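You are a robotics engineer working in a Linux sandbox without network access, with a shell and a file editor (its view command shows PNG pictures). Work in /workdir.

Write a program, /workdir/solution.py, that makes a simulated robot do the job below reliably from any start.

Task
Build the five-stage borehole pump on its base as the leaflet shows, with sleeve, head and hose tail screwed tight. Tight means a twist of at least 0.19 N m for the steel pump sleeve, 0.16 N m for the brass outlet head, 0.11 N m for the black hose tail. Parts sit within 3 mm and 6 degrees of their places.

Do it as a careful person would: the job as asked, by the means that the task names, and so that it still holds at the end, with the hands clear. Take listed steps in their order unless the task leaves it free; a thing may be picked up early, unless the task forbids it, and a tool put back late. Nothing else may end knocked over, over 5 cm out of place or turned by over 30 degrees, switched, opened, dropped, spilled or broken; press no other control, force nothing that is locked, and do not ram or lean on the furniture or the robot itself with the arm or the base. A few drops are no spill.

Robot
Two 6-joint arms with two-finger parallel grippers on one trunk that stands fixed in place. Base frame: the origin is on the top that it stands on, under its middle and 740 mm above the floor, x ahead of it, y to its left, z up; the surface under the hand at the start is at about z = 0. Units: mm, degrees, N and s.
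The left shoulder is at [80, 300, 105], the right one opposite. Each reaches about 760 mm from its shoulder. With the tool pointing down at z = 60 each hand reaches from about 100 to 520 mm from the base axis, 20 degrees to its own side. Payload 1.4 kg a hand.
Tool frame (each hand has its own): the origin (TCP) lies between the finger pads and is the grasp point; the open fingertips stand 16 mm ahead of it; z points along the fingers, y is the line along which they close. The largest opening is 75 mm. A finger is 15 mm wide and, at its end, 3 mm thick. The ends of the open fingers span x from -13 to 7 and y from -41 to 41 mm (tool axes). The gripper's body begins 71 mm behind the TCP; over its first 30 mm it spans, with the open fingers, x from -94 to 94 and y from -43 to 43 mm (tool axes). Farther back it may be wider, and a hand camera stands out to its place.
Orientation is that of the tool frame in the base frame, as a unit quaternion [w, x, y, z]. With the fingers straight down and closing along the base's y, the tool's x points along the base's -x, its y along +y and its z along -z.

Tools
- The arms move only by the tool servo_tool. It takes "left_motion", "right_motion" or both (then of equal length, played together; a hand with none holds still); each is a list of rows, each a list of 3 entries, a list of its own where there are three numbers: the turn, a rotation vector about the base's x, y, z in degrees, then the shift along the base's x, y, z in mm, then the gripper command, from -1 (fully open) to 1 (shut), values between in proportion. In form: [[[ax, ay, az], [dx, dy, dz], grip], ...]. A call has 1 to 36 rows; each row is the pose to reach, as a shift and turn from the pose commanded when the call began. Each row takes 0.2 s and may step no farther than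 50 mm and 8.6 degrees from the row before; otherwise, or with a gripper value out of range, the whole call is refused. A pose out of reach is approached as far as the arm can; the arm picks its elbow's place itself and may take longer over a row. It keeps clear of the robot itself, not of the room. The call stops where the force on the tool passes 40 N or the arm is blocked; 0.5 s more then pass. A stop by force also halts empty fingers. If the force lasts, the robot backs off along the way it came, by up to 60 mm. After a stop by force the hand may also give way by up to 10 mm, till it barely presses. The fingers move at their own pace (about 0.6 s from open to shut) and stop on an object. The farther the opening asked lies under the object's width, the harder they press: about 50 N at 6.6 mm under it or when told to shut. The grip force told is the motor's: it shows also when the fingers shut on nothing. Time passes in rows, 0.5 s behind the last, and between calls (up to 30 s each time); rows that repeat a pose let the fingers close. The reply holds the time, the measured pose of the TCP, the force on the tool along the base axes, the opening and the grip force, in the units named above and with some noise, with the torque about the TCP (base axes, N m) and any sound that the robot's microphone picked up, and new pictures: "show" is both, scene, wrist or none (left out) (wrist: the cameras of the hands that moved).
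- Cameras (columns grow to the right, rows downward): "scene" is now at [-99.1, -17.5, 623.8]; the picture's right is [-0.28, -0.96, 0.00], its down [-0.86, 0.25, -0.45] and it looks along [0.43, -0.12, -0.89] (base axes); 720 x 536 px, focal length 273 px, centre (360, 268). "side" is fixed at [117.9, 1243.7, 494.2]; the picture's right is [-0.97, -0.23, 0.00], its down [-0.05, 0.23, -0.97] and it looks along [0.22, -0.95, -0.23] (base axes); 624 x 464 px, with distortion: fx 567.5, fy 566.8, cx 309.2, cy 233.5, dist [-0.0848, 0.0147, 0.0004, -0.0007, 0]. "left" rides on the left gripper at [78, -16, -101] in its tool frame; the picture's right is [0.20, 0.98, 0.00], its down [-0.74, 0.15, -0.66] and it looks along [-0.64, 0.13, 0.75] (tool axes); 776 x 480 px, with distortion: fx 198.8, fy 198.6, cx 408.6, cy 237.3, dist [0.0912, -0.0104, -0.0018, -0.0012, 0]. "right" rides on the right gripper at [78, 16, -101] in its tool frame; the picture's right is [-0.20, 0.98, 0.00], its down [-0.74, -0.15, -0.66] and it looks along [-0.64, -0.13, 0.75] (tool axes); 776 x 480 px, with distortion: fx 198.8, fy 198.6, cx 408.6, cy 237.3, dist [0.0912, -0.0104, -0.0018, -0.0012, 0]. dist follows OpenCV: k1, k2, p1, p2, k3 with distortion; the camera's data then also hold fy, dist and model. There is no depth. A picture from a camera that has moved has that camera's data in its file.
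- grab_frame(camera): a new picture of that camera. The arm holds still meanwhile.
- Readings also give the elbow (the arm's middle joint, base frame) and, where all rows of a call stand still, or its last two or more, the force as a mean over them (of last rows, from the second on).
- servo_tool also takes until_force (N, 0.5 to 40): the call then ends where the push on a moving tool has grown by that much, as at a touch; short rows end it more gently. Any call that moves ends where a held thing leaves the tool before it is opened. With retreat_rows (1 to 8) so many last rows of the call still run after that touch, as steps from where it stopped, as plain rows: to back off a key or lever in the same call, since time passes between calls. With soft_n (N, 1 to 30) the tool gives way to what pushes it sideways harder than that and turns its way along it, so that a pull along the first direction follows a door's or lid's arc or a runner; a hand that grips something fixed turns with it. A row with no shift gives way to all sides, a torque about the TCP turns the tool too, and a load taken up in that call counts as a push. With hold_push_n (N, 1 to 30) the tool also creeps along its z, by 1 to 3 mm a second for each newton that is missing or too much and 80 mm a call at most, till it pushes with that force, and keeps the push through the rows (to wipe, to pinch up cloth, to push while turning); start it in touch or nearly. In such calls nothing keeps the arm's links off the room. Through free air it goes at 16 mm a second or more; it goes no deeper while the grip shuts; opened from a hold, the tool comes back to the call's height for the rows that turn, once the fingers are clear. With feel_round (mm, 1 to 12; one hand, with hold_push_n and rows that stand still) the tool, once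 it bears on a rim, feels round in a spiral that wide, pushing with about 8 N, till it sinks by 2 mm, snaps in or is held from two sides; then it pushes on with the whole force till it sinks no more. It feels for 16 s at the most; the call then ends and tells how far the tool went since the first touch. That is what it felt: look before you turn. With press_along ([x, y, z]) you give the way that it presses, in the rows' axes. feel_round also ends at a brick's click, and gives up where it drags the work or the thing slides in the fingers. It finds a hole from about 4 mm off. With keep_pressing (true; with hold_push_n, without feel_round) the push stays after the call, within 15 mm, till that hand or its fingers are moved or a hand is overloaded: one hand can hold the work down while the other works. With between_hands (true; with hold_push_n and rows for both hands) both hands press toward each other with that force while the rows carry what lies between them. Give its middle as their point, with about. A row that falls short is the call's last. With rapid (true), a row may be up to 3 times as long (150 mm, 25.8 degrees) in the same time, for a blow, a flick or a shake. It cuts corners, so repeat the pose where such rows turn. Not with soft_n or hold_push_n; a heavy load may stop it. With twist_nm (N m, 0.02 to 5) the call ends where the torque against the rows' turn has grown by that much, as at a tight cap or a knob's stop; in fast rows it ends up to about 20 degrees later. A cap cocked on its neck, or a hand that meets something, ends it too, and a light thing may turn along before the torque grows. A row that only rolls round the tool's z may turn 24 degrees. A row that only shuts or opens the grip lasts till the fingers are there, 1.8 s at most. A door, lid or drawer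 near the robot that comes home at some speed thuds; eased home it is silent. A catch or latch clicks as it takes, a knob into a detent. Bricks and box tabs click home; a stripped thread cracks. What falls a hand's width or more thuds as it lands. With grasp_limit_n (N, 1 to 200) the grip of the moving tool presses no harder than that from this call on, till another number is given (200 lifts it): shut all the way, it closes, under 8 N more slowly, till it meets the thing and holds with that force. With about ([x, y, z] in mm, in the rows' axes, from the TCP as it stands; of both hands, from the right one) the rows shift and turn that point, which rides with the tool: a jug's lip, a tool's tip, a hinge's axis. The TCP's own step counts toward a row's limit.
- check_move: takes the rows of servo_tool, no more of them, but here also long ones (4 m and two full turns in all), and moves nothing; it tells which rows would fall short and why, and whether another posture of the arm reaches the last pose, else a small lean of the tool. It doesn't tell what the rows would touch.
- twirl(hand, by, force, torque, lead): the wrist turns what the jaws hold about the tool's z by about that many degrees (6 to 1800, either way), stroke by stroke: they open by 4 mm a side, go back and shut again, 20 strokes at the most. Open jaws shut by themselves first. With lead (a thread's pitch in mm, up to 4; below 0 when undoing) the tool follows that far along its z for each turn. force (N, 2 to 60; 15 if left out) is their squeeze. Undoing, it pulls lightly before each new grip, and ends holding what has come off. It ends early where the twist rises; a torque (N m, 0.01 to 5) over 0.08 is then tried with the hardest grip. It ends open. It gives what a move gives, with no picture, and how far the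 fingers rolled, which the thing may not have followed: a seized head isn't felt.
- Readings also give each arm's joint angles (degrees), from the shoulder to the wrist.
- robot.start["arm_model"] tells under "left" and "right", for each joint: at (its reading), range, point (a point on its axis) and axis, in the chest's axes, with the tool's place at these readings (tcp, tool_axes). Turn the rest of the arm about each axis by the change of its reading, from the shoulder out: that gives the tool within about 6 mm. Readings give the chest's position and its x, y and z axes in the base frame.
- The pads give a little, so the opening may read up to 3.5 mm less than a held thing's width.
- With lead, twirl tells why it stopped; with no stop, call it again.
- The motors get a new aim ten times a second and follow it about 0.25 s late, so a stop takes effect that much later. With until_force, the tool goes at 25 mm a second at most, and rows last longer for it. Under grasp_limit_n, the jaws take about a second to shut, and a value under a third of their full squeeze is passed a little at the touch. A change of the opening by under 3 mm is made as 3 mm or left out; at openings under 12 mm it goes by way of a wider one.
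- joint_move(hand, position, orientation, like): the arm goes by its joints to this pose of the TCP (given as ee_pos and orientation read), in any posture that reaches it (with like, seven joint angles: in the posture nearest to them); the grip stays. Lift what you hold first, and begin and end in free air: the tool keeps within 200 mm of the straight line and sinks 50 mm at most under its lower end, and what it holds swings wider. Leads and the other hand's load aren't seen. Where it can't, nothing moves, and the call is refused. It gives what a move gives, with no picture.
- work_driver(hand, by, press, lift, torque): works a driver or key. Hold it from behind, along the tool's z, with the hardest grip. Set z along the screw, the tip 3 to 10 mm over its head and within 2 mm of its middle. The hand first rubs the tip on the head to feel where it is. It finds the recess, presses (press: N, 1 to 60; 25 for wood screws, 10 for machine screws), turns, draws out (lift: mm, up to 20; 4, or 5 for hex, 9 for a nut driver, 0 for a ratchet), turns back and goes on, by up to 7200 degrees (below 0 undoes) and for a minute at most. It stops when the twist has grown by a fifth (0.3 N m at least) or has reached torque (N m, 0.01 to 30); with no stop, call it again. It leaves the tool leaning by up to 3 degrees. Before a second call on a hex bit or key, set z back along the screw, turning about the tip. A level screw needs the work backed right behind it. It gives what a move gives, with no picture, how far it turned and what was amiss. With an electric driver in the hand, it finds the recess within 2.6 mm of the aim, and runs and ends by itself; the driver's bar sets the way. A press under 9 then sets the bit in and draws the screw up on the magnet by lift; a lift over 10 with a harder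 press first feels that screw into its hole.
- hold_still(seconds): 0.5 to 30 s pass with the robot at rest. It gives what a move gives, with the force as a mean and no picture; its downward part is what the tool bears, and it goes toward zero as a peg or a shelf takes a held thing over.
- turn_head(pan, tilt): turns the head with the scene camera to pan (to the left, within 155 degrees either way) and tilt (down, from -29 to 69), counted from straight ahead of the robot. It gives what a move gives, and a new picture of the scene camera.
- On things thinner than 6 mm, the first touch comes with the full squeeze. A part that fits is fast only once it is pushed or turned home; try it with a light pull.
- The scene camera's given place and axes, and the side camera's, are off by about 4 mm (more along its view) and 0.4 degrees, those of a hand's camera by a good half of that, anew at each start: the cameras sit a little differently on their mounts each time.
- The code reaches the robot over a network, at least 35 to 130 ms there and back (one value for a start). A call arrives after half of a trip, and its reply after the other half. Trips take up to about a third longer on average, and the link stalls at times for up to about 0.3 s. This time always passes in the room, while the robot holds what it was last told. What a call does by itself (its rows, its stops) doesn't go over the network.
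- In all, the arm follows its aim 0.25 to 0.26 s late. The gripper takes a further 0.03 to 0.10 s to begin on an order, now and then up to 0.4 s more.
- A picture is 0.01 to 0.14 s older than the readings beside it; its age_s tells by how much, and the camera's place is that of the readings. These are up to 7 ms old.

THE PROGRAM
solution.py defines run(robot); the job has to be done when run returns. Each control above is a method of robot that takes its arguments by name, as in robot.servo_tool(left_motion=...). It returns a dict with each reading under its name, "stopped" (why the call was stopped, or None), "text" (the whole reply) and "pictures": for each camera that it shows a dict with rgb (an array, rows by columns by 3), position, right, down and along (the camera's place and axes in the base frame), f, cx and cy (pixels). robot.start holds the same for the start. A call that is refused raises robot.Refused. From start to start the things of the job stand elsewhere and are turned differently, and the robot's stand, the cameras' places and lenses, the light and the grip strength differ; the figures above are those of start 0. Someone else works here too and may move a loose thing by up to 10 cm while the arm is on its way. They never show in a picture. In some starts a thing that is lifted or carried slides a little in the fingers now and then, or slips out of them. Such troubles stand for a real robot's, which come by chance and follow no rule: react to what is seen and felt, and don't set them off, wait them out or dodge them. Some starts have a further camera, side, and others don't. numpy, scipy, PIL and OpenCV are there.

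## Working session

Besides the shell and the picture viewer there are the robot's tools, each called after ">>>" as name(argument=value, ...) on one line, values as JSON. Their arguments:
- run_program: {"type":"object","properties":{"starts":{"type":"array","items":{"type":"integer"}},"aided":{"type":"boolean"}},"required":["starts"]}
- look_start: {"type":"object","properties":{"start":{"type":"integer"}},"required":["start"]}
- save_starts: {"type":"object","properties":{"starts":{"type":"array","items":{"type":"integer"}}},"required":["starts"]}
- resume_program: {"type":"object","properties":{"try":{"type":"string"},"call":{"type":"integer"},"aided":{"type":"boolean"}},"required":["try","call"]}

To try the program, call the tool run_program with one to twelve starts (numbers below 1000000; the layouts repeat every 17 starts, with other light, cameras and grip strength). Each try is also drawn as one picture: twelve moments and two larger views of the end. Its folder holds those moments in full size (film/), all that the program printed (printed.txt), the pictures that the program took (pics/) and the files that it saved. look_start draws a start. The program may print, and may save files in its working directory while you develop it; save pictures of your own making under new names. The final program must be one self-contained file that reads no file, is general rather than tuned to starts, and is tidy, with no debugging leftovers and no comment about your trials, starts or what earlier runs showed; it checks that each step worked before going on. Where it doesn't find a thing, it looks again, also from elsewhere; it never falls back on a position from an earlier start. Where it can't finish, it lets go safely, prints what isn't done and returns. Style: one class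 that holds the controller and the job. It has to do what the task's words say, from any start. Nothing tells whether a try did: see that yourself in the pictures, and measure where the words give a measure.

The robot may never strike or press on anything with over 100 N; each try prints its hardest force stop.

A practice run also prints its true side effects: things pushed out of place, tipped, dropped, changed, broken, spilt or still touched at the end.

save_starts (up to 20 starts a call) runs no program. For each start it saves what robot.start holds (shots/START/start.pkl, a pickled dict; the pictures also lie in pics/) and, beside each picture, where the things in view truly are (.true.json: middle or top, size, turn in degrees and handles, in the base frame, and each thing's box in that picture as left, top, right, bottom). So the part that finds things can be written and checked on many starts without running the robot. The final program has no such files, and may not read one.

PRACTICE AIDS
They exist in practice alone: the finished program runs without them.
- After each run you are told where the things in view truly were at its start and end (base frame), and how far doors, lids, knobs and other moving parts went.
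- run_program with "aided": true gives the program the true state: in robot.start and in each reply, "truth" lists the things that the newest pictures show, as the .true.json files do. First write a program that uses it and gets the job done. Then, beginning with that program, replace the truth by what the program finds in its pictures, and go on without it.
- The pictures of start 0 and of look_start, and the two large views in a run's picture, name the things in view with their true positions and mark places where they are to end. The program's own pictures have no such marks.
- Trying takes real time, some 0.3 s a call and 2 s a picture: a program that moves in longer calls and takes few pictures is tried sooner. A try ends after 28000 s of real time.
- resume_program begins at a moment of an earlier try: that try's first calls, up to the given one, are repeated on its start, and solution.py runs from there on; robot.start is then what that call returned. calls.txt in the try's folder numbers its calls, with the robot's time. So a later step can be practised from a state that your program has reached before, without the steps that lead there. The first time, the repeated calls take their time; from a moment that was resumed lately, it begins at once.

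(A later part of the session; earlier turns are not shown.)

```bash
cd /workdir/dev; cat src/a_geometry.py; cat mk.sh; cat trail.py
```

```text
"""Builds the five-stage borehole pump with two arms, by model-based vision and gentle pushes."""
from contextlib import suppress
from functools import lru_cache
from itertools import islice, product
from types import SimpleNamespace

import cv2
import numpy as np
from scipy.optimize import least_squares
from scipy.spatial import cKDTree
from scipy.spatial.transform import Rotation

# ---------------------------------------------------------------- frames (mm, degrees)

UP = np.array([0.0, 0.0, 1.0])
inv = np.linalg.inv
norm = np.linalg.norm


def unit(vector):
    return vector / np.maximum(norm(vector, axis=-1, keepdims=True), 1e-9)


def rot(degrees):
    return cv2.Rodrigues(np.radians(np.asarray(degrees, float)))[0]


def rotvec(matrix):
    return np.degrees(Rotation.from_matrix(matrix[:3, :3]).as_rotvec())


def pose(place=(0, 0, 0), axes=np.eye(3)):
    frame = np.eye(4)
    frame[:3, :3], frame[:3, 3] = axes, place
    return frame


def spun(degrees):
    return pose(axes=rot(UP * degrees))


def apply(frame, points):
    return np.asarray(points) @ frame[:3, :3].T + frame[:3, 3]


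def nudged(frame, step):
    return pose(frame[:3, 3] + step[:3], rot(step[3:]) @ frame[:3, :3])


def offset(frame, start):
    """The shift and turn that nudge start onto frame."""
    return np.r_[frame[:3, 3] - start[:3, 3], rotvec(frame[:3, :3] @ start[:3, :3].T)]


def bearing(vector):
    return np.degrees(np.arctan2(vector[1], vector[0]))


def heading(degrees):
    return rot(UP * degrees)[:, 0]


def leaning(pitch):
    """Tool axes with the fingers down, tipped toward x by pitch."""
    return rot([0, -pitch, 0]) @ np.diag([-1.0, 1, -1])


def box(xs, ys, zs):
    return np.array([(x, y, z) for x in xs for y in ys for z in zs], float)


# ---------------------------------------------------------------- the parts

# Sections of the turned parts: radius, height, and whether that corner shows as an edge
# (1: always, 0: where it forms the silhouette, -1: never).
PROFILES = {
    "base": ((0, 7.6, 0), (40, 7.6, 0), (40, 21.5, 0), (32, 21.6, 1), (32, 30.9, 1), (26, 30.9, 0),
             (26, 57.7, 0), (26.6, 57.7, 1), (26.6, 68.5, 0), (26.5, 70.4, 1), (0, 70.4, 0)),
    "shaft": ((0, 0, 0), (5.6, 0, 0), (5.6, 92.6, 0), (3.95, 94.6, 0), (3.95, 106.9, 1), (0, 106.9, 0)),
    "strainer": ((28.4, 0, 0), (30, 0, 1), (30, 30, 1), (28.2, 30, 1)),
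    "impeller": ((5.8, 0, 0), (20, 0.8, 0), (21, 0.8, 1), (21, 8.4, 1), (10.9, 8.4, 1), (10.9, 4, 0), (8.4, 4, 0),
                 (8.4, 17.4, 1), (6.8, 18.8, 0), (5.5, 18.8, 0)),
    "diffuser": ((24.7, 0, 0), (27, 0, 1), (27, 17.5, 1), (25.4, 19, 0), (23.4, 19, 0), (23.4, 17, 0),
                 (11.5, 17, 0), (11.5, 19, 0), (9, 19, 1), (9, 12.7, 0), (24.5, 12.7, 0)),
    "spider": ((22.3, 0, -1), (27, 0, 1), (27, 10.7, 0), (26, 11.9, 0), (22, 11.9, 1)),
    "sleeve": ((28, 0, 1), (30, 0, 1), (30, 127, 1), (28, 127, 1)),
    "head": ((8, 0, 0), (25.9, 0, 0), (27.2, 1.3, 0), (27.2, 9.4, 0), (30, 9.4, 1), (30, 18.9, 1), (21.1, 27, 1),
             (16.7, 27, 0), (16.7, 37, 0), (15.7, 38, 0), (14.3, 38, 1), (14.3, 27, 0), (8, 27, 0)),
    "valve": ((0, 0, 0), (12, 0, 0), (12.9, 3.7, 1), (12.8, 5.7, 0), (5.9, 5.7, 0), (5.9, 24.6, 0), (4.6, 26, 0),
              (0, 26, 0)),
    "tail": ((17, 0, 0), (20.5, 0, 1), (20.5, 13, 0), (18.9, 16.4, 0), (9.9, 20, 0), (11.7, 22.4, -1), (10.5, 30, 0),
             (11.7, 30, -1), (10.2, 37.8, 0), (11.6, 37.8, -1), (9.9, 46, 0), (7.4, 46, 0), (7.4, 14, 0), (17, 11, 0)),
}

# Brightness, redness and yellowness against the bench's wood: lowest, highest, share of the outline.
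COLOURS = {
    "strainer": ((-1.0, -0.15, -0.18), (0.4, -0.03, -0.05), 0.55),
    "impeller": ((-2, 0.27, 0.3), (1, 0.8, 2.2), 0.8),
    "diffuser": ((-0.8, -0.25, -0.29), (0.25, -0.13, -0.17), 0.75),
    "spider": ((0.2, -0.2, -0.2), (1, -0.07, -0.06), 0.45),
    "sleeve": ((-0.7, -0.19, -0.21), (0.9, -0.04, -0.05), 0.65),
    "head": ((-1.1, -0.1, 0.2), (0.8, 0.22, 1.2), 0.75),
    "valve": ((-1.2, 0.55, -0.12), (0.3, 1.4, 0.25), 0.7),
    "tail": ((-1.8, -0.2, -0.25), (-0.55, -0.04, -0.08), 0.75),
    "wood": ((-0.6, -0.04, -0.04), (0.35, 0.04, 0.04), 1),
}

WEIGHTS = {"strainer": 0.5, "sleeve": 2.0, "head": 4.0}  # N

# The tilts, other than upright, at which a part can come to rest and look different.
TILTS = {"strainer": (90,), "impeller": (144, 180), "diffuser": (90, 180), "spider": (90,), "sleeve": (90,),
         "head": (90, 126, 180), "valve": (108,), "tail": (90, 108, 180)}

SHAFT_FOOT = 70.4
SHAFT_TOP = 177.3
BARE_BASE = (("base", 0), ("shaft", SHAFT_FOOT))


def height(kind):
    return max(z for _, z, _ in PROFILES[kind])


def radius(kind):
    return max(r for r, _, _ in PROFILES[kind])


def middle(kind, frame):
    return apply(frame, UP * height(kind) / 2)


def tilt_of(frame):
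    return np.degrees(np.arccos(np.clip(frame[2, 2], -1, 1)))


def rims(kind, frame):
    turn = np.linspace(0, 2 * np.pi, 24, endpoint=False)
    return apply(frame, [np.c_[r * np.cos(turn), r * np.sin(turn), 0 * turn + z] for r, z, _ in PROFILES[kind]])


def resting(kind, spot, tilt=0, toward=0):
    """The frame of a part that touches the bench with its middle over the spot and its top tipped toward a bearing."""
    frame = pose(axes=rot(UP * toward) @ rot([0, tilt, 0])) @ pose(-UP * height(kind) / 2)
    return pose((*spot[:2], -rims(kind, frame)[..., 2].min())) @ frame


def lies(kind):
    """The tilts and bearings at which a part can lie; the sleeve looks the same from both ends."""
    bearings = range(0, 180, 10) if kind == "sleeve" else range(0, 360, 15)
    return [(0, 0)] + [(tilt, toward) for tilt in TILTS[kind] for toward in (bearings if tilt < 180 else [0])]


@lru_cache(None)
def section(kind):
    """The part's section as a mask of 0.1 mm cells, a little shrunk."""
    corners = np.array(PROFILES[kind])[:, :2]
    grid = np.zeros((int(height(kind) * 10) + 41, int(radius(kind) * 10) + 21), np.uint8)
    cv2.fillPoly(grid, [np.round(corners * 10 + [0, 20]).astype(np.int32)], 1)
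    return cv2.erode(grid, np.ones((5, 5), np.uint8))


def covered(kind, points, eye):
    """Which of the points the part hides from the eye, all in the part's frame."""
    grid = section(kind)
    ray = unit(eye - points)
    half = np.array([grid.shape[1], grid.shape[1], grid.shape[0] / 2]) / 10
    slabs = (np.array([-half, half])[:, None] + UP * (half[2] - 2) - points) / np.where(abs(ray) < 1e-6, 1e-6, ray)
    near = np.maximum(slabs.min(0).max(1), 0)
    far = np.minimum(slabs.max(0).min(1), norm(eye - points, axis=1))
    steps = (near[:, None] + (far - near)[:, None] * np.linspace(0, 1, 80) ** 1.3).astype(np.float32)
    x, y, z = (10 * points.T).astype(np.float32)[..., None] + steps * (10 * ray.T).astype(np.float32)[..., None]
    return cv2.remap(grid, np.sqrt(x * x + y * y), z + 20, cv2.INTER_NEAREST).any(1) & (far > near)


def strokes(corners, spacing):
    """Points along a polyline, each followed by its tangent."""
    corners, rows = np.array(corners, float), []
    for first, last in zip(corners, corners[1:]):
        count = max(1, int(norm(last - first) / spacing))
        share = (np.arange(count)[:, None] + 0.5) / count
        rows.append(np.c_[first + share * (last - first), unit(last - first) + 0 * share])
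    return np.vstack(rows)


def circle(centre, size, spacing, start=0.0):
    turn = start + np.linspace(0, 2 * np.pi, max(8, int(2 * np.pi * size / spacing)), endpoint=False)
    out = np.c_[np.cos(turn), np.sin(turn), 0 * turn]
    return np.c_[centre + size * out, np.cross(UP, out)]


def outline(kind, eye, spacing):
    """Points and tangents of a part's rims and flanks, as seen from the eye."""
    profile, rows = PROFILES[kind], []
    toward, away = np.arctan2(eye[1], eye[0]), max(np.hypot(eye[0], eye[1]), 1e-6)
    for (r, z, shows), (r2, z2, _) in zip(profile, profile[1:]):
        grazing = (r + (r2 - r) * (eye[2] - z) / (z2 - z)) / away if z2 - z > 2.5 and r > 0 else 2
        for side in (-1, 1) if abs(grazing) < 1 else ():
            out = heading(np.degrees(toward + side * np.arccos(grazing)))
            rows.append(strokes([out * r + UP * z, out * r2 + UP * z2], spacing))
    corners = np.array(profile)[:, :2]
    for (r, z, shows), before, after in zip(profile, np.roll(corners, 1, 0), np.roll(corners, -1, 0)):
        (dr, dz), (dr2, dz2) = (r, z) - before, after - (r, z)
        if shows > 0 or shows == 0 and r > 0 and dr * dz2 > dz * dr2:
            ring = circle(UP * z, r, spacing, toward)
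            out, up = ring[:, :2] @ eye[:2] / r - r, eye[2] - z
            rows.append(ring if shows else ring[(out * dz - up * dr) * (out * dz2 - up * dr2) < 0])
    if kind == "base":
        rows += plate_outline(eye, spacing)
    return np.vstack(rows)


def plate_outline(eye, spacing):
    """The base's square plate with its label and four washers."""
    label = [(-52, 37.2, 7.5), (-44.5, 37.2, 7.5), (-44.5, -37.2, 7.5), (-52, -37.2, 7.5)]
    rows = [strokes(label + label[:1], spacing)]
    square = np.array([(1, 1, 0), (-1, 1, 0), (-1, -1, 0), (1, -1, 0)])
    for first, last in zip(square, np.roll(square, -1, 0)):
        level = UP * (0 if (first + last) @ eye / 2 > 57.5 else 7.5)
        rows.append(strokes([first * 57.5 + level, last * 57.5 + level], spacing))
        centre = first * 48 + UP * 8
        washer = circle(centre, 7.05, spacing)
        rows.append(washer[(washer[:, :2] - centre[:2]) @ unit((eye - centre)[:2]) > -2])
    return rows


def shape(shown, hiding=()):
    """An edge model of parts on one axis, each given as (kind, height of its foot)."""
    return SimpleNamespace(shown=tuple(shown), hiding=tuple(shown) + tuple(hiding), fixed=None)


def lone(kind):
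    return shape([(kind, 0)])


def edges(model, view, frame):
    """The model's visible edge points and their tangents, in its own frame."""
    if model.fixed is not None:
        return model.fixed
    eye = apply(inv(frame), view.frame[:3, 3])
    spacing = 2 * norm(eye) / view.focal[0]
    rows = np.vstack([outline(kind, eye - UP * z, spacing) + [0, 0, z, 0, 0, 0] for kind, z in model.shown])
    seen = np.ones(len(rows), bool)
    for kind, z in model.hiding:
        seen &= ~covered(kind, rows[:, :3] - UP * z, eye - UP * z)
    return rows[seen]


#!/bin/sh
# mk.sh [final | dev | EXPERIMENT.py]
cd /workdir/dev
cat src/a_*.py src/b_*.py src/c_*.py src/d_*.py src/e_*.py > sol.py
case "$1" in
 final) cp sol.py ../solution.py;;
 dev) cat sol.py trail.py > ../solution.py;;
 "") ;;
 *) cat sol.py trail.py $1 > ../solution.py;;
esac
python3 -m py_compile sol.py ../solution.py

# ======================= practice only =======================
import pickle,time,sys,traceback,copy,os,glob
np.set_printoptions(precision=1,suppress=True,linewidth=220)
KIND={'strainer ring':'strainer','orange stage impeller':'impeller','grey diffuser':'diffuser','white bearing spider':'spider','red check valve':'valve','steel pump sleeve':'sleeve','brass outlet head':'head','black hose tail':'tail'}
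LOG=dict(views=[],finds=[],calls=[],marks=[],first=0)
_find=find
def find(view,model,prior,slack,turns=(np.zeros(3),),tries=4):
    r=_find(view,model,prior,slack,turns,tries)
    if hasattr(view,'no'):
        LOG['finds'].append(dict(view=view.no,frame=view.frame.copy(),hidden=cv2.imencode('.png',view.hidden)[1],model=model,prior=prior.copy(),slack=slack,turns=turns,tries=tries,res=copy.copy(r)))
    return r
class Spy:
    def __init__(s,robot): s.r=robot;s.start=robot.start;s.n=0;s.truth=None;s.clock=robot.start.get('clock',0);s.Refused=robot.Refused
    def __getattr__(s,name):
        def f(**k):
            o=getattr(s.r,name)(**k);s.n+=1;s.last=o;s.clock=o.get('clock',s.clock)
            if o.get('truth') is not None and o.get('pictures'): s.truth=o['truth']
            LOG['calls'].append((name,k,{a:b for a,b in o.items() if a not in('pictures','text')}))
            if o.get('stopped'): print('   STOPPED',s.n,o['stopped'][:110])
            if o.get('heard'): print('   HEARD',s.n,o.get('heard'))
            return o
        return f
class Dev(PumpBuilder):
    def look(s,arm=None):
        v=super().look(arm);v.no=len(LOG['views']);v.cam=arm.name if arm else 'scene'
        LOG['views'].append(dict(png=cv2.imencode('.jpg',v.rgb.astype(np.uint8),[1,97,cv2.IMWRITE_JPEG_SAMPLING_FACTOR,cv2.IMWRITE_JPEG_SAMPLING_FACTOR_444])[1],cam=v.cam,call=s.robot.n,frame=v.frame.copy(),focal=v.focal,centre=v.centre,dist=v.dist,hidden=cv2.imencode('.png',v.hidden)[1],truth=s.robot.truth,built=list(s.built),base=s.base))
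        return v
    def say(s,*a): print(f'[{s.robot.n} {s.robot.clock:.0f}s v{len(LOG["views"])-1} f{len(LOG["finds"])-1}]',*a,flush=True)
    def where(s,arm):
        p=s.part_at(arm) if arm.held else tool_at(arm);R=rot(-UP*s.facing(arm))
        return f"{arm.name[0]} {R@(p[:3,3]-s.base[:3,3])} tilt {np.degrees(R@p[:3,2])[:2] if arm.held else ''} F {R@arm.force} o {arm.opening}"
    def true(s,kind=None,near=30):
        T=[t for t in s.robot.truth or [] if norm(np.array(t['centre'][:2])-s.base[:2,3])<near and (kind is None or KIND.get(t['name'])==kind)]
        return ' '.join(f"TRUE {KIND.get(t['name'],t['name'])[:4]} {t['centre'][:2]} {t['foot_top_z']} y{t['yaw']} t{t['tilt']}" for t in sorted(T,key=lambda t:t['foot_top_z'][1])[-1:])
    def keep(s):
        pickle.dump(({k:v for k,v in s.__dict__.items() if k!='robot'},s.robot.n),open(f'state_{s.robot.n}_{s.robot.clock:.2f}.pkl','wb'))
    def dump(s): pickle.dump(LOG,open('log.pkl','wb'))
def run(robot):
    sys.stdout=open('out.txt','w',buffering=1)
    if 'arm_model' in robot.start and robot.start.get('clock',0)<1: d=Dev(Spy(robot))
    else:
        d=Dev.__new__(Dev);d.robot=Spy(robot);no=os.getcwd().split('start')[-1].split('_')[0]
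        f=min(glob.glob(f'/workdir/runs/*_start{no}/state_*_*.pkl'),key=lambda f:abs(float(f[:-4].split('_')[-1])-robot.start['clock']))
        st,n=pickle.load(open(f,'rb'));d.__dict__.update(st);d.robot.n=LOG['first']=n;print('resumed',f,robot.start['clock'])
    t=time.time();c=time.process_time()
    try: experiment(d) if 'experiment' in globals() else d.build()
    except Exception: print(traceback.format_exc())
    finally: d.dump();print('sim',round(d.robot.clock),'real',round(time.time()-t),'cpu',round(time.process_time()-c))
def traced(name,after=None,before=None):
    f=getattr(PumpBuilder,name)
    def g(s,*a,**k):
        if before: before(s,*a,**k)
        r=f(s,*a,**k)
        if after: after(s,r,*a,**k)
        return r
    setattr(Dev,name,g)
def _advance(s):
    s.keep()
    if len(s.built)>13: s.dump()
    s.say('=====',len(s.built)-2,s.unscrewed() and 'tighten' or s.remaining()[0][0],'DOUBT'*s.in_doubt,'REVERSED'*s.reversed)
    try: PumpBuilder.advance(s)
    except RuntimeError as e: s.say('TROUBLE',e);s.dump();raise
Dev.advance=_advance
def _part(p): return f'{p.kind} {middle(p.kind,p.frame).round()} t{tilt_of(p.frame):.0f} b{bearing(p.frame[:3,2]):.0f} s{p.score:.2f}' if p else 'None'
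traced('glide',lambda s,r,arm,*a,**k: (not r and s.say('GLIDE FAILED',sys._getframe(2).f_code.co_name), k.get('touching') and getattr(s,'verbose',0) and s.say('    glide',s.where(arm))))
traced('travel',lambda s,r,arm,*a: not r and s.say('TRAVEL FAILED',sys._getframe(2).f_code.co_name))
traced('prepare',lambda s,r: s.say([(len(a.sights),a.offsets.round(1)) for a in s.arms],len(s.parts)))
traced('sight',lambda s,r,arm,*a: arm.held.kind in('head','tail') and s.say('   sight',s.where(arm),s.true(arm.held.kind)))
traced('pick',lambda s,r,way: r or s.say('PICK FAILED',way.arm.opening),lambda s,way: s.say(' pick',way.arm.name[0],f"h{np.degrees(np.arctan2(-way.grip[2,0]*way.end[2,2],-way.grip[2,2]*way.end[2,2])):.0f} c{way.cost:.0f}",_part(way.part)))
traced('locate',lambda s,r,arm,part,slack: (r is None or r.score<.4 or part.kind in s.dropped) and s.say('  LOCATE',_part(r)))
traced('set_down',lambda s,r,arm,*a: s.say(' SET DOWN',_part(s.parts[-1])))
traced('survey',lambda s,r,arm=None: arm and s.say(' HAND SURVEY',arm.name,len(s.parts)))
def _enter(s,arm,eyes,rim,depth): s.n0=s.robot.n
traced('enter',lambda s,r,arm,eyes,rim,depth: s.say(f'  enter {r} calls {s.robot.n-s.n0} rim {rim:.1f}',s.where(arm)),_enter)
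traced('lower',lambda s,r,arm,seat,*a: r or s.say(f'  LOWER FAILED {seat:.1f}',s.where(arm)))
traced('draw_off',lambda s,r,arm: s.say('  draw_off',r,s.where(arm)))
traced('inspect',lambda s,r,kind,rest,eyes=(): s.say('  inspect' if eyes else '  INSPECT',r and offset(r.frame,s.base@pose(UP*rest))[:5],r and round(r.score,2),s.true(kind)))
traced('stroke',lambda s,r,arm,grip,*a: s.say(f'   stroke {r[0]:.0f} tw {r[1]:.2f}',(tool_at(arm)@inv(grip))[:3,3]-s.base[:3,3]))
traced('take_hold',lambda s,r,arm,grip,level,swing,*a: swing<0 and s.say('   undo hold',(tool_at(arm)@inv(grip))[:3,3]-s.base[:3,3],arm.opening))
traced('screw',lambda s,r,kind: s.say('  screwed',kind,r[0].name,r[1]))
traced('unscrew',lambda s,r,kind: s.say('  unscrewed',s.where(r)))
```

```bash
cd /workdir/dev; cat src/b_vision.py src/c_arm.py
```

```text
# ---------------------------------------------------------------- pictures


def make_view(picture, frame=None):
    if frame is None:
        axes = np.array([picture["right"], picture["down"], picture["along"]], float).T
        frame = pose(picture["position"], Rotation.from_matrix(axes).as_matrix())
    rgb = np.asarray(picture["rgb"], np.float32)
    dist = picture.get("dist")
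    return SimpleNamespace(rgb=rgb, frame=frame, hidden=np.zeros(rgb.shape[:2], np.uint8), tones=None, field=None,
                           focal=np.array([picture["f"], picture.get("fy") or picture["f"]]),
                           centre=np.array([picture["cx"], picture["cy"]]),
                           dist=np.zeros(5) if dist is None else np.array(dist, float))


def project(view, points):
    local = (np.asarray(points, float) - view.frame[:3, 3]) @ view.frame[:3, :3]
    depth = np.maximum(local[..., 2], 1.0)
    x, y = local[..., 0] / depth, local[..., 1] / depth
    k1, k2, p1, p2, k3 = view.dist
    r2 = np.minimum(x * x + y * y, 6.0)
    gain = 1 + r2 * (k1 + r2 * (k2 + r2 * k3)) + np.clip(2 * (p1 * y + p2 * x), -0.05, 0.05)
    return np.stack([x * gain + p2 * r2, y * gain + p1 * r2], -1) * view.focal + view.centre


def rays(view, pixels):
    matrix = np.array([[view.focal[0], 0, view.centre[0]], [0, view.focal[1], view.centre[1]], [0, 0, 1]])
    flat = cv2.undistortPointsIter(np.asarray(pixels, float).reshape(-1, 1, 2), matrix, view.dist, None, None,
                                   (cv2.TERM_CRITERIA_COUNT, 20, 0))[:, 0]
    return (np.c_[flat, np.ones(len(flat))] @ view.frame[:3, :3].T).reshape(np.shape(pixels)[:-1] + (3,))


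def on_level(view, pixels, level):
    ray = rays(view, pixels)
    return view.frame[:3, 3] + ray * (level - view.frame[2, 3]) / np.minimum(ray[..., 2:], -1e-3)


def sample(image, pixels):
    flat = np.asarray(pixels, np.float32).reshape(len(pixels), -1, 2)
    values = cv2.remap(image, flat, None, cv2.INTER_CUBIC, borderMode=cv2.BORDER_REPLICATE)
    return values.reshape(np.shape(pixels)[:-1] + image.shape[2:])


def cut(image, corner, size):
    """A window of the image, black where it overhangs."""
    shift = np.array([[1.0, 0, -corner[0]], [0, 1, -corner[1]]])
    return cv2.warpAffine(image, shift, tuple(map(int, size)), flags=cv2.INTER_NEAREST)


def visible(view, pixels):
    rows, columns = view.hidden.shape
    cells = np.clip(np.round(pixels).astype(int), 0, [columns - 1, rows - 1])
    inside = (pixels > 4).all(-1) & (pixels < [columns - 5, rows - 5]).all(-1)
    return inside & (view.hidden[cells[..., 1], cells[..., 0]] == 0)


def paint(mask, view, points, margin=0, corner=(0, 0), value=1):
    """Fills the picture of the points' convex hull, and margin pixels round it."""
    points = points[apply(inv(view.frame), points)[:, 2] > 5]
    if len(points) > 2:
        hull = cv2.convexHull(np.round(np.clip(project(view, points) - corner, -9999, 9999)).astype(np.int32))
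        cv2.fillConvexPoly(mask, hull, value)
        if margin:
            cv2.polylines(mask, [hull], True, value, 2 * margin)


def paint_part(mask, view, kind, frame, margin=0, corner=(0, 0), value=1):
    rings = rims(kind, frame)
    for pair in zip(rings, rings[1:]):
        paint(mask, view, np.vstack(pair), margin, corner, value)


def tones(view):
    """Brightness, redness and yellowness of each pixel, as log ratios to the bench's wood."""
    if view.tones is None:
        log = np.log(view.rgb + 8)
        raw = np.dstack([log.mean(2), log[..., 0] - log[..., 1], log[..., 1] - log[..., 2]])
        pixels = project(view, np.mgrid[100:600:10, -560:500:10, 0:1].reshape(3, -1).T)
        pixels = pixels[visible(view, pixels)]
        seen = sample(raw, pixels) if len(pixels) > 50 else raw[::9, ::9].reshape(-1, 3)
        wood = np.array([4.8, 0.19, 0.2])
        for band in (0.09, 0.06, 0.04):
            like = (abs(seen - wood)[:, 1:] < band).all(1)
            wood = np.median(seen[like], 0) if like.sum() > 10 else wood
        view.tones = raw - wood.astype(np.float32)
    return view.tones


def coloured(view, kind):
    low, high = np.array(COLOURS[kind][:2], np.float32)
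    beyond = np.maximum(np.maximum(low - tones(view), tones(view) - high), 0) / np.float32([0.1, 0.02, 0.02])
    return np.exp(-(beyond ** 2).sum(2))


def own_colour(view, kind):
    return coloured(view, kind) * (view.hidden == 0) * (1 - 0.7 * coloured(view, "wood"))


def likeness(view, kind, frame):
    """How much of the part's colour shows within its outline, 1 being the usual share."""
    inside = np.zeros_like(view.hidden)
    paint_part(inside, view, kind, frame)
    inside = inside > view.hidden
    return own_colour(view, kind)[inside].sum() / max(inside.sum(), 1) / COLOURS[kind][2]


def direction_code(double):
    fourfold = double ** 2
    return np.stack([double.real, double.imag, fourfold.real, fourfold.imag], -1).astype(np.float32) / 2 ** 0.5


def edge_field(view):
    """The picture's thin edges, each with its direction coded in four channels."""
    if view.field is None:
        image = cv2.GaussianBlur(tones(view) * np.float32([1, 1.5, 1.5]), (0, 0), 0.6)
        dx, dy = (cv2.Scharr(image, -1, *order, scale=1 / 32) for order in ((1, 0), (0, 1)))
        double = (dx * dx - dy * dy).sum(2) + 2j * (dx * dy).sum(2)
        power = abs(double) + 1e-9
        rows, columns = np.indices(power.shape, np.float32)
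        across = np.sqrt(double / power).astype(np.complex64)
        beside = np.maximum(*(cv2.remap(power, columns + step.real, rows + step.imag, cv2.INTER_LINEAR)
                              for step in (across, -across)))
        strength = power / (power + 0.035 ** 2) * np.minimum(power / (beside + 1e-9), 1) ** 2 * (view.hidden == 0)
        view.field = cv2.GaussianBlur(direction_code(double / power) * strength[..., None], (0, 0), 0.6)
    return view.field


# ---------------------------------------------------------------- fitting models to pictures


def in_picture(view, rows, frame):
    """Of the edge points that the view shows: places, pixels and normals."""
    points = apply(frame, rows[:, :3])
    pixels = project(view, points)
    along = unit(project(view, points + 0.05 * rows[:, 3:] @ frame[:3, :3].T) - pixels)
    shown = visible(view, pixels)
    return points[shown], pixels[shown], along[shown][:, ::-1] * [1, -1]


def nearest_edges(view, pixels, normals, reach):
    """How far along each normal the best colour edge lies, and how clear it is (0 to 1)."""
    offsets = np.arange(-np.ceil(reach) - 1, np.ceil(reach) + 1.1, 0.5)
    along = normals[:, ::-1] * [1, -1]
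    spots = (pixels[:, None, None] + offsets[:, None, None] * normals[:, None, None]
             + np.array([-1, 0, 1])[:, None] * along[:, None, None])
    colours = sample(view.rgb, spots).mean(2)
    change = colours[:, 2:] - colours[:, :-2]
    grey = change.mean(2, keepdims=True)
    slope = np.sqrt(grey[..., 0] ** 2 + 2 * ((change - grey) ** 2).sum(2))
    left, mid, right = slope[:, :-2], slope[:, 1:-1], slope[:, 2:]
    place = offsets[2:-2] + 0.25 * np.clip((right - left) / np.maximum(2 * mid - left - right, 1e-6), -1, 1)
    clear = mid ** 2 / (mid ** 2 + 6.0 ** 2) * ((mid >= left) & (mid > right))
    best = np.argmax(clear * mid ** 0.3 * np.exp(-(place / reach) ** 2), 1)
    index = np.arange(len(pixels))
    return place[index, best], clear[index, best]


def fit(view, model, frame, prior, slack, reaches=(2.5, 2, 1.5, 1.5)):
    """Moves a model's frame till its edges lie on the picture's. slack: its likely offset from prior, per axis."""
    stiff = np.diag(1 / np.array(slack, float) ** 2)
    for k, reach in enumerate(reaches):
        if k % 2 == 0:
            rows = edges(model, view, frame)
        points, pixels, normals = in_picture(view, rows, frame)
        if len(points) < 8:
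            return SimpleNamespace(frame=prior, score=0.0, weight=stiff, loose=np.eye(6))
        gap, clear = nearest_edges(view, pixels, normals, reach)
        pull = ((project(view, points + 0.01 * np.eye(3)[:, None]) - pixels) * normals).sum(2).T / 0.01
        slopes = np.c_[pull, np.radians(np.cross(points - frame[:3, 3], pull))]
        drift, step = offset(frame, prior), np.zeros(6)
        for width in (1.0, 0.7, 0.5, 0.5):
            trust = 2 * clear / (1 + ((gap - slopes @ step) / (width * reach)) ** 2) ** 2
            weight = slopes.T @ (trust[:, None] * slopes) + stiff
            step = np.linalg.solve(weight, slopes.T @ (trust * gap) - stiff @ drift)
        frame = nudged(frame, step)
    score = np.sum(clear * np.exp(-((gap - slopes @ step) / 0.8) ** 2)) / max(len(gap), min(0.3 * len(rows), 60))
    loose = np.linalg.cholesky(inv(slopes.T @ slopes / len(gap) + 2 * stiff))
    return SimpleNamespace(frame=frame, score=score, weight=weight, loose=loose)


def match_map(view, model, frame, reach):
    """How well the model's edges match for each shift in the picture, up to reach pixels."""
    rows = edges(model, view, frame)
    _, pixels, normals = in_picture(view, rows, frame)
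    if len(pixels) < 8:
        return np.zeros((2 * reach + 1, 2 * reach + 1), np.float32)
    cells = np.round(pixels).astype(int)
    corner, size = cells.min(0), np.ptp(cells, axis=0) + 1
    stencil = np.zeros((size[1], size[0], 4), np.float32)
    np.add.at(stencil, tuple((cells - corner).T[::-1]), direction_code((normals @ [1, 1j]) ** 2))
    window = cut(edge_field(view), corner - reach, size + 2 * reach)
    return cv2.matchTemplate(window, stencil, cv2.TM_CCORR) / max(len(pixels), 0.6 * len(rows))


def find(view, model, prior, slack, turns=(np.zeros(3),), tries=4):
    """Searches round the prior frame for a model and fits the best matches."""
    anchor = edges(model, view, prior)[:, :3].mean(0)
    eye, sight = view.frame[:3, 3], apply(prior, anchor) - view.frame[:3, 3]
    far, spread = norm(sight), 2.5 * max(slack[:3])
    reach = int(spread / far * view.focal[0] * 1.2) + 2
    depths = 0 if slack[2] < 1 else min(int(spread / far / 0.025), 5)
    trials = []
    for turn in turns:
        for depth in np.arange(-depths, depths + 1) * 0.025:
            trial = pose(sight * depth) @ nudged(prior, np.r_[0, 0, 0, turn])
            _, score, _, place = cv2.minMaxLoc(match_map(view, model, trial, reach))
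            spot = apply(trial, anchor)
            ray = unit(rays(view, project(view, spot) + place - reach))
            length = (spot - eye)[2] / ray[2] if slack[2] < 1 else norm(spot - eye)
            trials.append((score, pose(eye + ray * length - spot) @ trial))
    trials.sort(key=lambda trial: -trial[0])

    def merit(found):
        return found.score - 0.004 * np.sum((offset(found.frame, prior) / slack) ** 2)

    best = max((fit(view, model, frame, prior, slack) for _, frame in trials[:3] + [(0, prior)]), key=merit)
    chance = np.random.default_rng(0)
    for _ in range(tries):  # parallel edges can trap a fit, so start again a few pixels off
        start = nudged(best.frame, best.loose @ chance.normal(size=6) * chance.uniform(0.5, 1.3))
        best = max(best, fit(view, model, start, prior, slack, (4, 3, 2, 1.5, 1.5)), key=merit)
    return best


def find_base(view):
    """The pump's base in a scene picture, or None."""
    brass = cv2.blur(coloured(view, "head"), (7, 7)) > 0.5
    _, _, stats, centres = cv2.connectedComponentsWithStats(brass.astype(np.uint8))
    spots = [on_level(view, centre, 55) * [1, 1, 0] for centre in centres[1:][stats[1:, 4] > 40]]
    yaws = UP * np.arange(-20, 21, 5)[:, None]
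    found = [find(view, shape(BARE_BASE), pose(spot), [12, 12, 0.1, 0.1, 0.1, 10], yaws)
             for spot in spots if 150 < spot[0] < 560 and abs(spot[1]) < 450]
    best = max(found, key=lambda result: result.score, default=None)
    return best.frame if best and best.score > 0.4 else None


def bare_wood(view):
    """Where the picture shows the bench's top, without specks of like colour elsewhere."""
    wood = (cv2.blur(coloured(view, "wood"), (3, 3)) > 0.4) & (view.hidden == 0)
    _, labels, stats, _ = cv2.connectedComponentsWithStats(wood.astype(np.uint8))
    return wood & (stats[labels, 4] > 400)


def find_furniture(view):
    """A mask of the big things round the bench in a scene picture, and posts along their fronts."""
    size = int(0.135 * view.focal[0]) | 1
    other = ~bare_wood(view) & (view.hidden == 0)
    big = cv2.morphologyEx(other.astype(np.uint8), cv2.MORPH_OPEN, np.ones((size, size), np.uint8))
    rows, columns = np.nonzero((big[:-1] > big[1:]) & (np.arange(big.shape[1]) % 6 == 0))
    fronts = on_level(view, np.c_[columns, rows], 0) if len(rows) else np.zeros((0, 3))
    return big, [(x + 30, y, 25, 260) for x, y, _ in fronts if 250 < x < 850 and abs(y) < 750]


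def colour_map(view, kind, colour, clutter, frame, reach):
    """The part's colour inside its outline less the clutter round it, for each shift."""
    pixels = np.clip(project(view, rims(kind, frame).reshape(-1, 3)), -100, 900)
    corner, size = pixels.min(0).astype(int) - 8, np.ptp(pixels, axis=0).astype(int) + 18
    inside = np.zeros(size[::-1], np.uint8)
    paint_part(inside, view, kind, frame, corner=corner)
    rim = cv2.dilate(inside, np.ones((13, 13), np.uint8)) - cv2.dilate(inside, np.ones((5, 5), np.uint8))
    within, around = (cv2.matchTemplate(cut(image, corner - reach, size + 2 * reach),
                                        np.float32(mask / max(mask.sum(), 1)), cv2.TM_CCORR)
                      for image, mask in ((colour, inside), (clutter, rim)))
    return np.minimum(within / COLOURS[kind][2], 1) - 1.5 * np.maximum(around - 0.25, 0)


def spot_parts(view, kind, region, clutter):
    """Likely parts of this kind on the bench, within a region of the picture."""
    colour = own_colour(view, kind)
    size = int(1.2 * radius(kind) * view.focal[0] / view.frame[2, 3]) | 1
    share = cv2.blur(colour, (size, size)) * region * (cv2.blur(clutter, (4 * size + 1,) * 2) < 0.75)
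    found = []
    for _ in range(20):
        _, most, _, pixel = cv2.minMaxLoc(share)
        if most < 0.33 * COLOURS[kind][2]:
            break
        cv2.circle(share, pixel, size + 1, 0, -1)
        reach, trials = int(size * max(1, height(kind) / radius(kind) / 2)) + 2, []
        for lie in lies(kind) if kind == "sleeve" else [(0, 0)]:
            level = middle(kind, resting(kind, (0, 0), *lie))[2]
            frame = resting(kind, on_level(view, pixel, level), *lie)
            scores = colour_map(view, kind, colour, clutter, frame, reach)
            scores += 1.5 * match_map(view, lone(kind), frame, reach)
            _, score, _, place = cv2.minMaxLoc(scores)
            frame = resting(kind, on_level(view, np.add(pixel, place) - reach, level), *lie)
            trials.append(SimpleNamespace(kind=kind, frame=frame, score=score))
        found.append(max(trials, key=lambda trial: trial.score))
        paint_part(share, view, kind, found[-1].frame, value=0)
    return found


def find_part(view, kind, frame, slack, turns=(np.zeros(3),)):
    """Searches round a frame for a part, turning it about its middle."""
    centre = pose(UP * height(kind) / 2)
    found = find(view, shape([(kind, -centre[2, 3])]), frame @ centre, slack, turns)
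    return SimpleNamespace(kind=kind, frame=found.frame @ inv(centre), score=found.score)

# ---------------------------------------------------------------- the arms

FRICTION_LAG = np.array([0.36, 0.06, 0.97, 1.08, 0.75, 0.64])  # degrees that each unloaded joint trails its command
STIFFNESS = np.radians([80, 80, 80, 10, 10, 10]) * 1000  # N mm a degree
PARKED = np.array([-15.0, -45, 100, 55, 90, 0])
PAD = np.array([1.0, 0, 8])  # where the pads take hold, in the tool frame
FULL_OPENING = 75.0

# A finger's outline as the hand's camera sees it: x, thickness, z.
FINGER_EDGE = np.array([(-30.7, 0.6, -16), (-15.2, -0.2, 2.1), (-3.9, -0.2, 14.2), (5.9, 0, 14.7),
                        (6.9, 2.3, 14.3), (7.05, 7.1, -12.8), (7.2, 12.05, -25.3)])
FINGER_KNEE = np.vstack([box([7.2], [0, 7.2], [-13]), box([-31], [0, 7.2], [-16])])
FINGER_BLOCKS = (np.vstack([box([7, -4], [0, 2.5], [14.7]), box([-15], [0], [2]), FINGER_KNEE]),
                 np.vstack([FINGER_KNEE, box([7.5, -45], [0, 24], [-50]), box([7.5, -94], [0, 24], [-62])]))
BODY_BLOCKS = (box([-94, -48, -2], [-68, -23, 23, 68], [-62, -100]), box([-74, -14], [-30, 30], [-100, -150, -200]))


def make_arm(name, start):
    model = start["arm_model"][name]
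    chest = pose(start["chest position"], Rotation.from_matrix(np.transpose(start["chest axes"])).as_matrix())
    real = norm(model["axis"], axis=1) > 0.5
    tool = pose(model["tcp"], Rotation.from_matrix(np.transpose(model["tool_axes"])).as_matrix())
    arm = SimpleNamespace(name=name, real=real, zero=np.array(model["at"])[real], tool=chest @ tool,
                          limits=np.array(model["range"])[real], points=apply(chest, np.array(model["point"])[real]),
                          axes=unit(np.array(model["axis"])[real]) @ chest[:3, :3].T,
                          offsets=np.zeros(6), shift=np.zeros(3), sights=[],
                          local=np.zeros(3), grip=-1.0, held=None)
    read_arm(arm, start)
    arm.aim = arm.joints.copy()
    arm.mount = inv(chain(arm, arm.joints)[0]) @ make_view(start["pictures"][name]).frame
    return arm


def read_arm(arm, reply):
    """Takes the joint angles from the tool's pose, which is told more finely than they are."""
    angles = np.array(reply[arm.name + "_joint angles"])[arm.real]
    axes = Rotation.from_quat(np.roll(reply[arm.name + "_orientation"], -1)).as_matrix()
    exact = solve(arm, pose(reply[arm.name + "_ee_pos"], axes), angles)
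    arm.joints = angles if exact is None or abs(exact - angles).max() > 1 else exact
    arm.opening = reply[arm.name + "_opening"]
    arm.force, arm.moment = np.array(reply[arm.name + "_force"]), np.array(reply[arm.name + "_moment"])


def chain(arm, joints):
    """The tool's frame, and each joint's place and axis, by the arm's own model."""
    frame, places, axes = np.eye(4), [], []
    for point, axis, turn in zip(arm.points, arm.axes, joints - arm.zero):
        places.append(frame[:3, :3] @ point + frame[:3, 3])
        axes.append(frame[:3, :3] @ axis)
        turned = rot(axis * turn)
        frame = frame @ pose(point - turned @ point, turned)
    return frame @ arm.tool, np.array(places), np.array(axes)


def solve(arm, target, joints):
    for _ in range(20):
        tool, places, axes = chain(arm, joints)
        error = np.r_[target[:3, 3] - tool[:3, 3], 200 * cv2.Rodrigues(target[:3, :3] @ tool[:3, :3].T)[0][:, 0]]
        if norm(error) < 0.03:
            return joints
        slopes = np.c_[np.cross(axes, tool[:3, 3] - places), 200 * axes].T
        step = np.degrees(np.linalg.solve(slopes.T @ slopes + 25 * np.eye(6), slopes.T @ error))
        joints = joints + step * min(1, 30 / abs(step).max())
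    return None


def tool_at(arm, joints=None):
    """Where the tool truly is at these readings."""
    return pose(arm.shift + arm.local) @ chain(arm, (arm.joints if joints is None else joints) + arm.offsets)[0]


def joints_for(arm, target, near=None, margin=4.0):
    """The readings at which the tool is truly at the target, or None if it is out of reach."""
    if near is None:
        wrist = apply(target, (-44, 0, -166)) - arm.points[0]
        if not 60 < norm(wrist[:2]) < 600:
            return None
        near = np.array([bearing(wrist) * np.sign(arm.axes[0][2]), 10, 100, 30, 90, 0])
    joints = solve(arm, pose(-arm.shift - arm.local) @ target, near + arm.offsets)
    if joints is None:
        return None
    joints = joints - arm.offsets
    inside = (joints > arm.limits[:, 0] + margin).all() and (joints < arm.limits[:, 1] - margin).all()
    return joints if inside and joints[2] > 20 + margin else None


def command_for(arm, joints, sense):
    """The command that leaves the joints here, after moving in that sense."""
    tool, places, axes = chain(arm, joints)
    lag = FRICTION_LAG + [0, 0.003 * norm((places[4] - places[1])[:2]), 0, 0, 0, 0]
    weight = WEIGHTS.get(arm.held.kind, 0) if arm.held else 0
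    return joints + lag * sense + np.cross(axes, tool[:3, 3] - places)[:, 2] * weight / STIFFNESS


def calibrate(arm):
    """Fits the joints' offsets to where the hand's camera was found to be."""
    def misfit(guess):
        arm.offsets, arm.shift = guess[:6], np.r_[guess[6:], 0]
        errors = [root @ offset(seen, tool_at(arm, joints) @ arm.mount @ anchor)
                  for joints, anchor, seen, root in arm.sights]
        return np.r_[np.concatenate(errors), guess / [1.5, 1.5, 1.5, 4, 4, 4, 10, 10]]

    misfit(least_squares(misfit, np.r_[arm.offsets, arm.shift[:2]], loss="soft_l1", f_scale=2).x)


def hand_blocks(arm, opening):
    """Convex blocks that make up the hand, in the tool frame; the camera and its stalk come last."""
    fingers = [block * [1, side, 1] + [0, side * opening / 2, 0] for block in FINGER_BLOCKS for side in (-1, 1)]
    camera = apply(arm.mount, box([-14, 14], [-14, 14], [-32, 4]))
    stalk = np.vstack([apply(arm.mount, box([-6, 6], [-6, 6], [-20])), box([-20], [-8, 8], [-135, -115])])
    return fingers + list(BODY_BLOCKS) + [camera, stalk]


def link_blocks(arm):
    """Blocks round the arm's foot and links, in the base frame."""
    places = chain(arm, arm.joints + arm.offsets)[1] + arm.shift
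    ball = 48 * unit(box([-1, 0, 1], [-1, 0, 1], [-1, 0, 1]))
    foot = places[0] * [1, 1, 0]
    links = [np.vstack([first + ball, last + ball]) for first, last in zip(places, places[1:])]
    return links + [foot + box([-42, 42], [-105, 105], [0, 20])]


def arm_points(arm, joints, opening):
    """Points on the hand, on what it holds and on the links."""
    tool, places, _ = chain(arm, joints + arm.offsets)
    points = [apply(tool, hand_points(arm, opening))]
    spine = [*np.linspace(places[2], places[3], 4), places[4]]
    points += [place + 45 * np.vstack([np.eye(3), -np.eye(3)]) for place in spine]
    if arm.held:
        points.append(rims(arm.held.kind, tool @ arm.held.frame)[:, ::3].reshape(-1, 3))
    return np.vstack(points) + arm.shift


def filled(block):
    """The block's corners and points between them."""
    return np.vstack([block[:, None] * share + block * (1 - share) for share in (0, 0.25, 0.5)]).reshape(-1, 3)


@lru_cache(None)
def sparse(corners):
    points = filled(np.reshape(corners, (-1, 3)))
    return np.vstack([np.reshape(corners, (-1, 3)), points[np.unique(points // 22, axis=0, return_index=True)[1]]])


def hand_points(arm, opening):
    return np.vstack([sparse(tuple(block.ravel())) for block in hand_blocks(arm, round(opening))])


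def clearance(points, posts):
    """The least gap between the points and upright posts, given as x, y, radius, top."""
    beside = norm(points[:, None, :2] - posts[:, :2], axis=2) - posts[:, 2]
    above = points[:, 2:] - posts[:, 3]
    return np.where((beside > 0) & (above > 0), np.hypot(beside, above), np.maximum(beside, above)).min()
```

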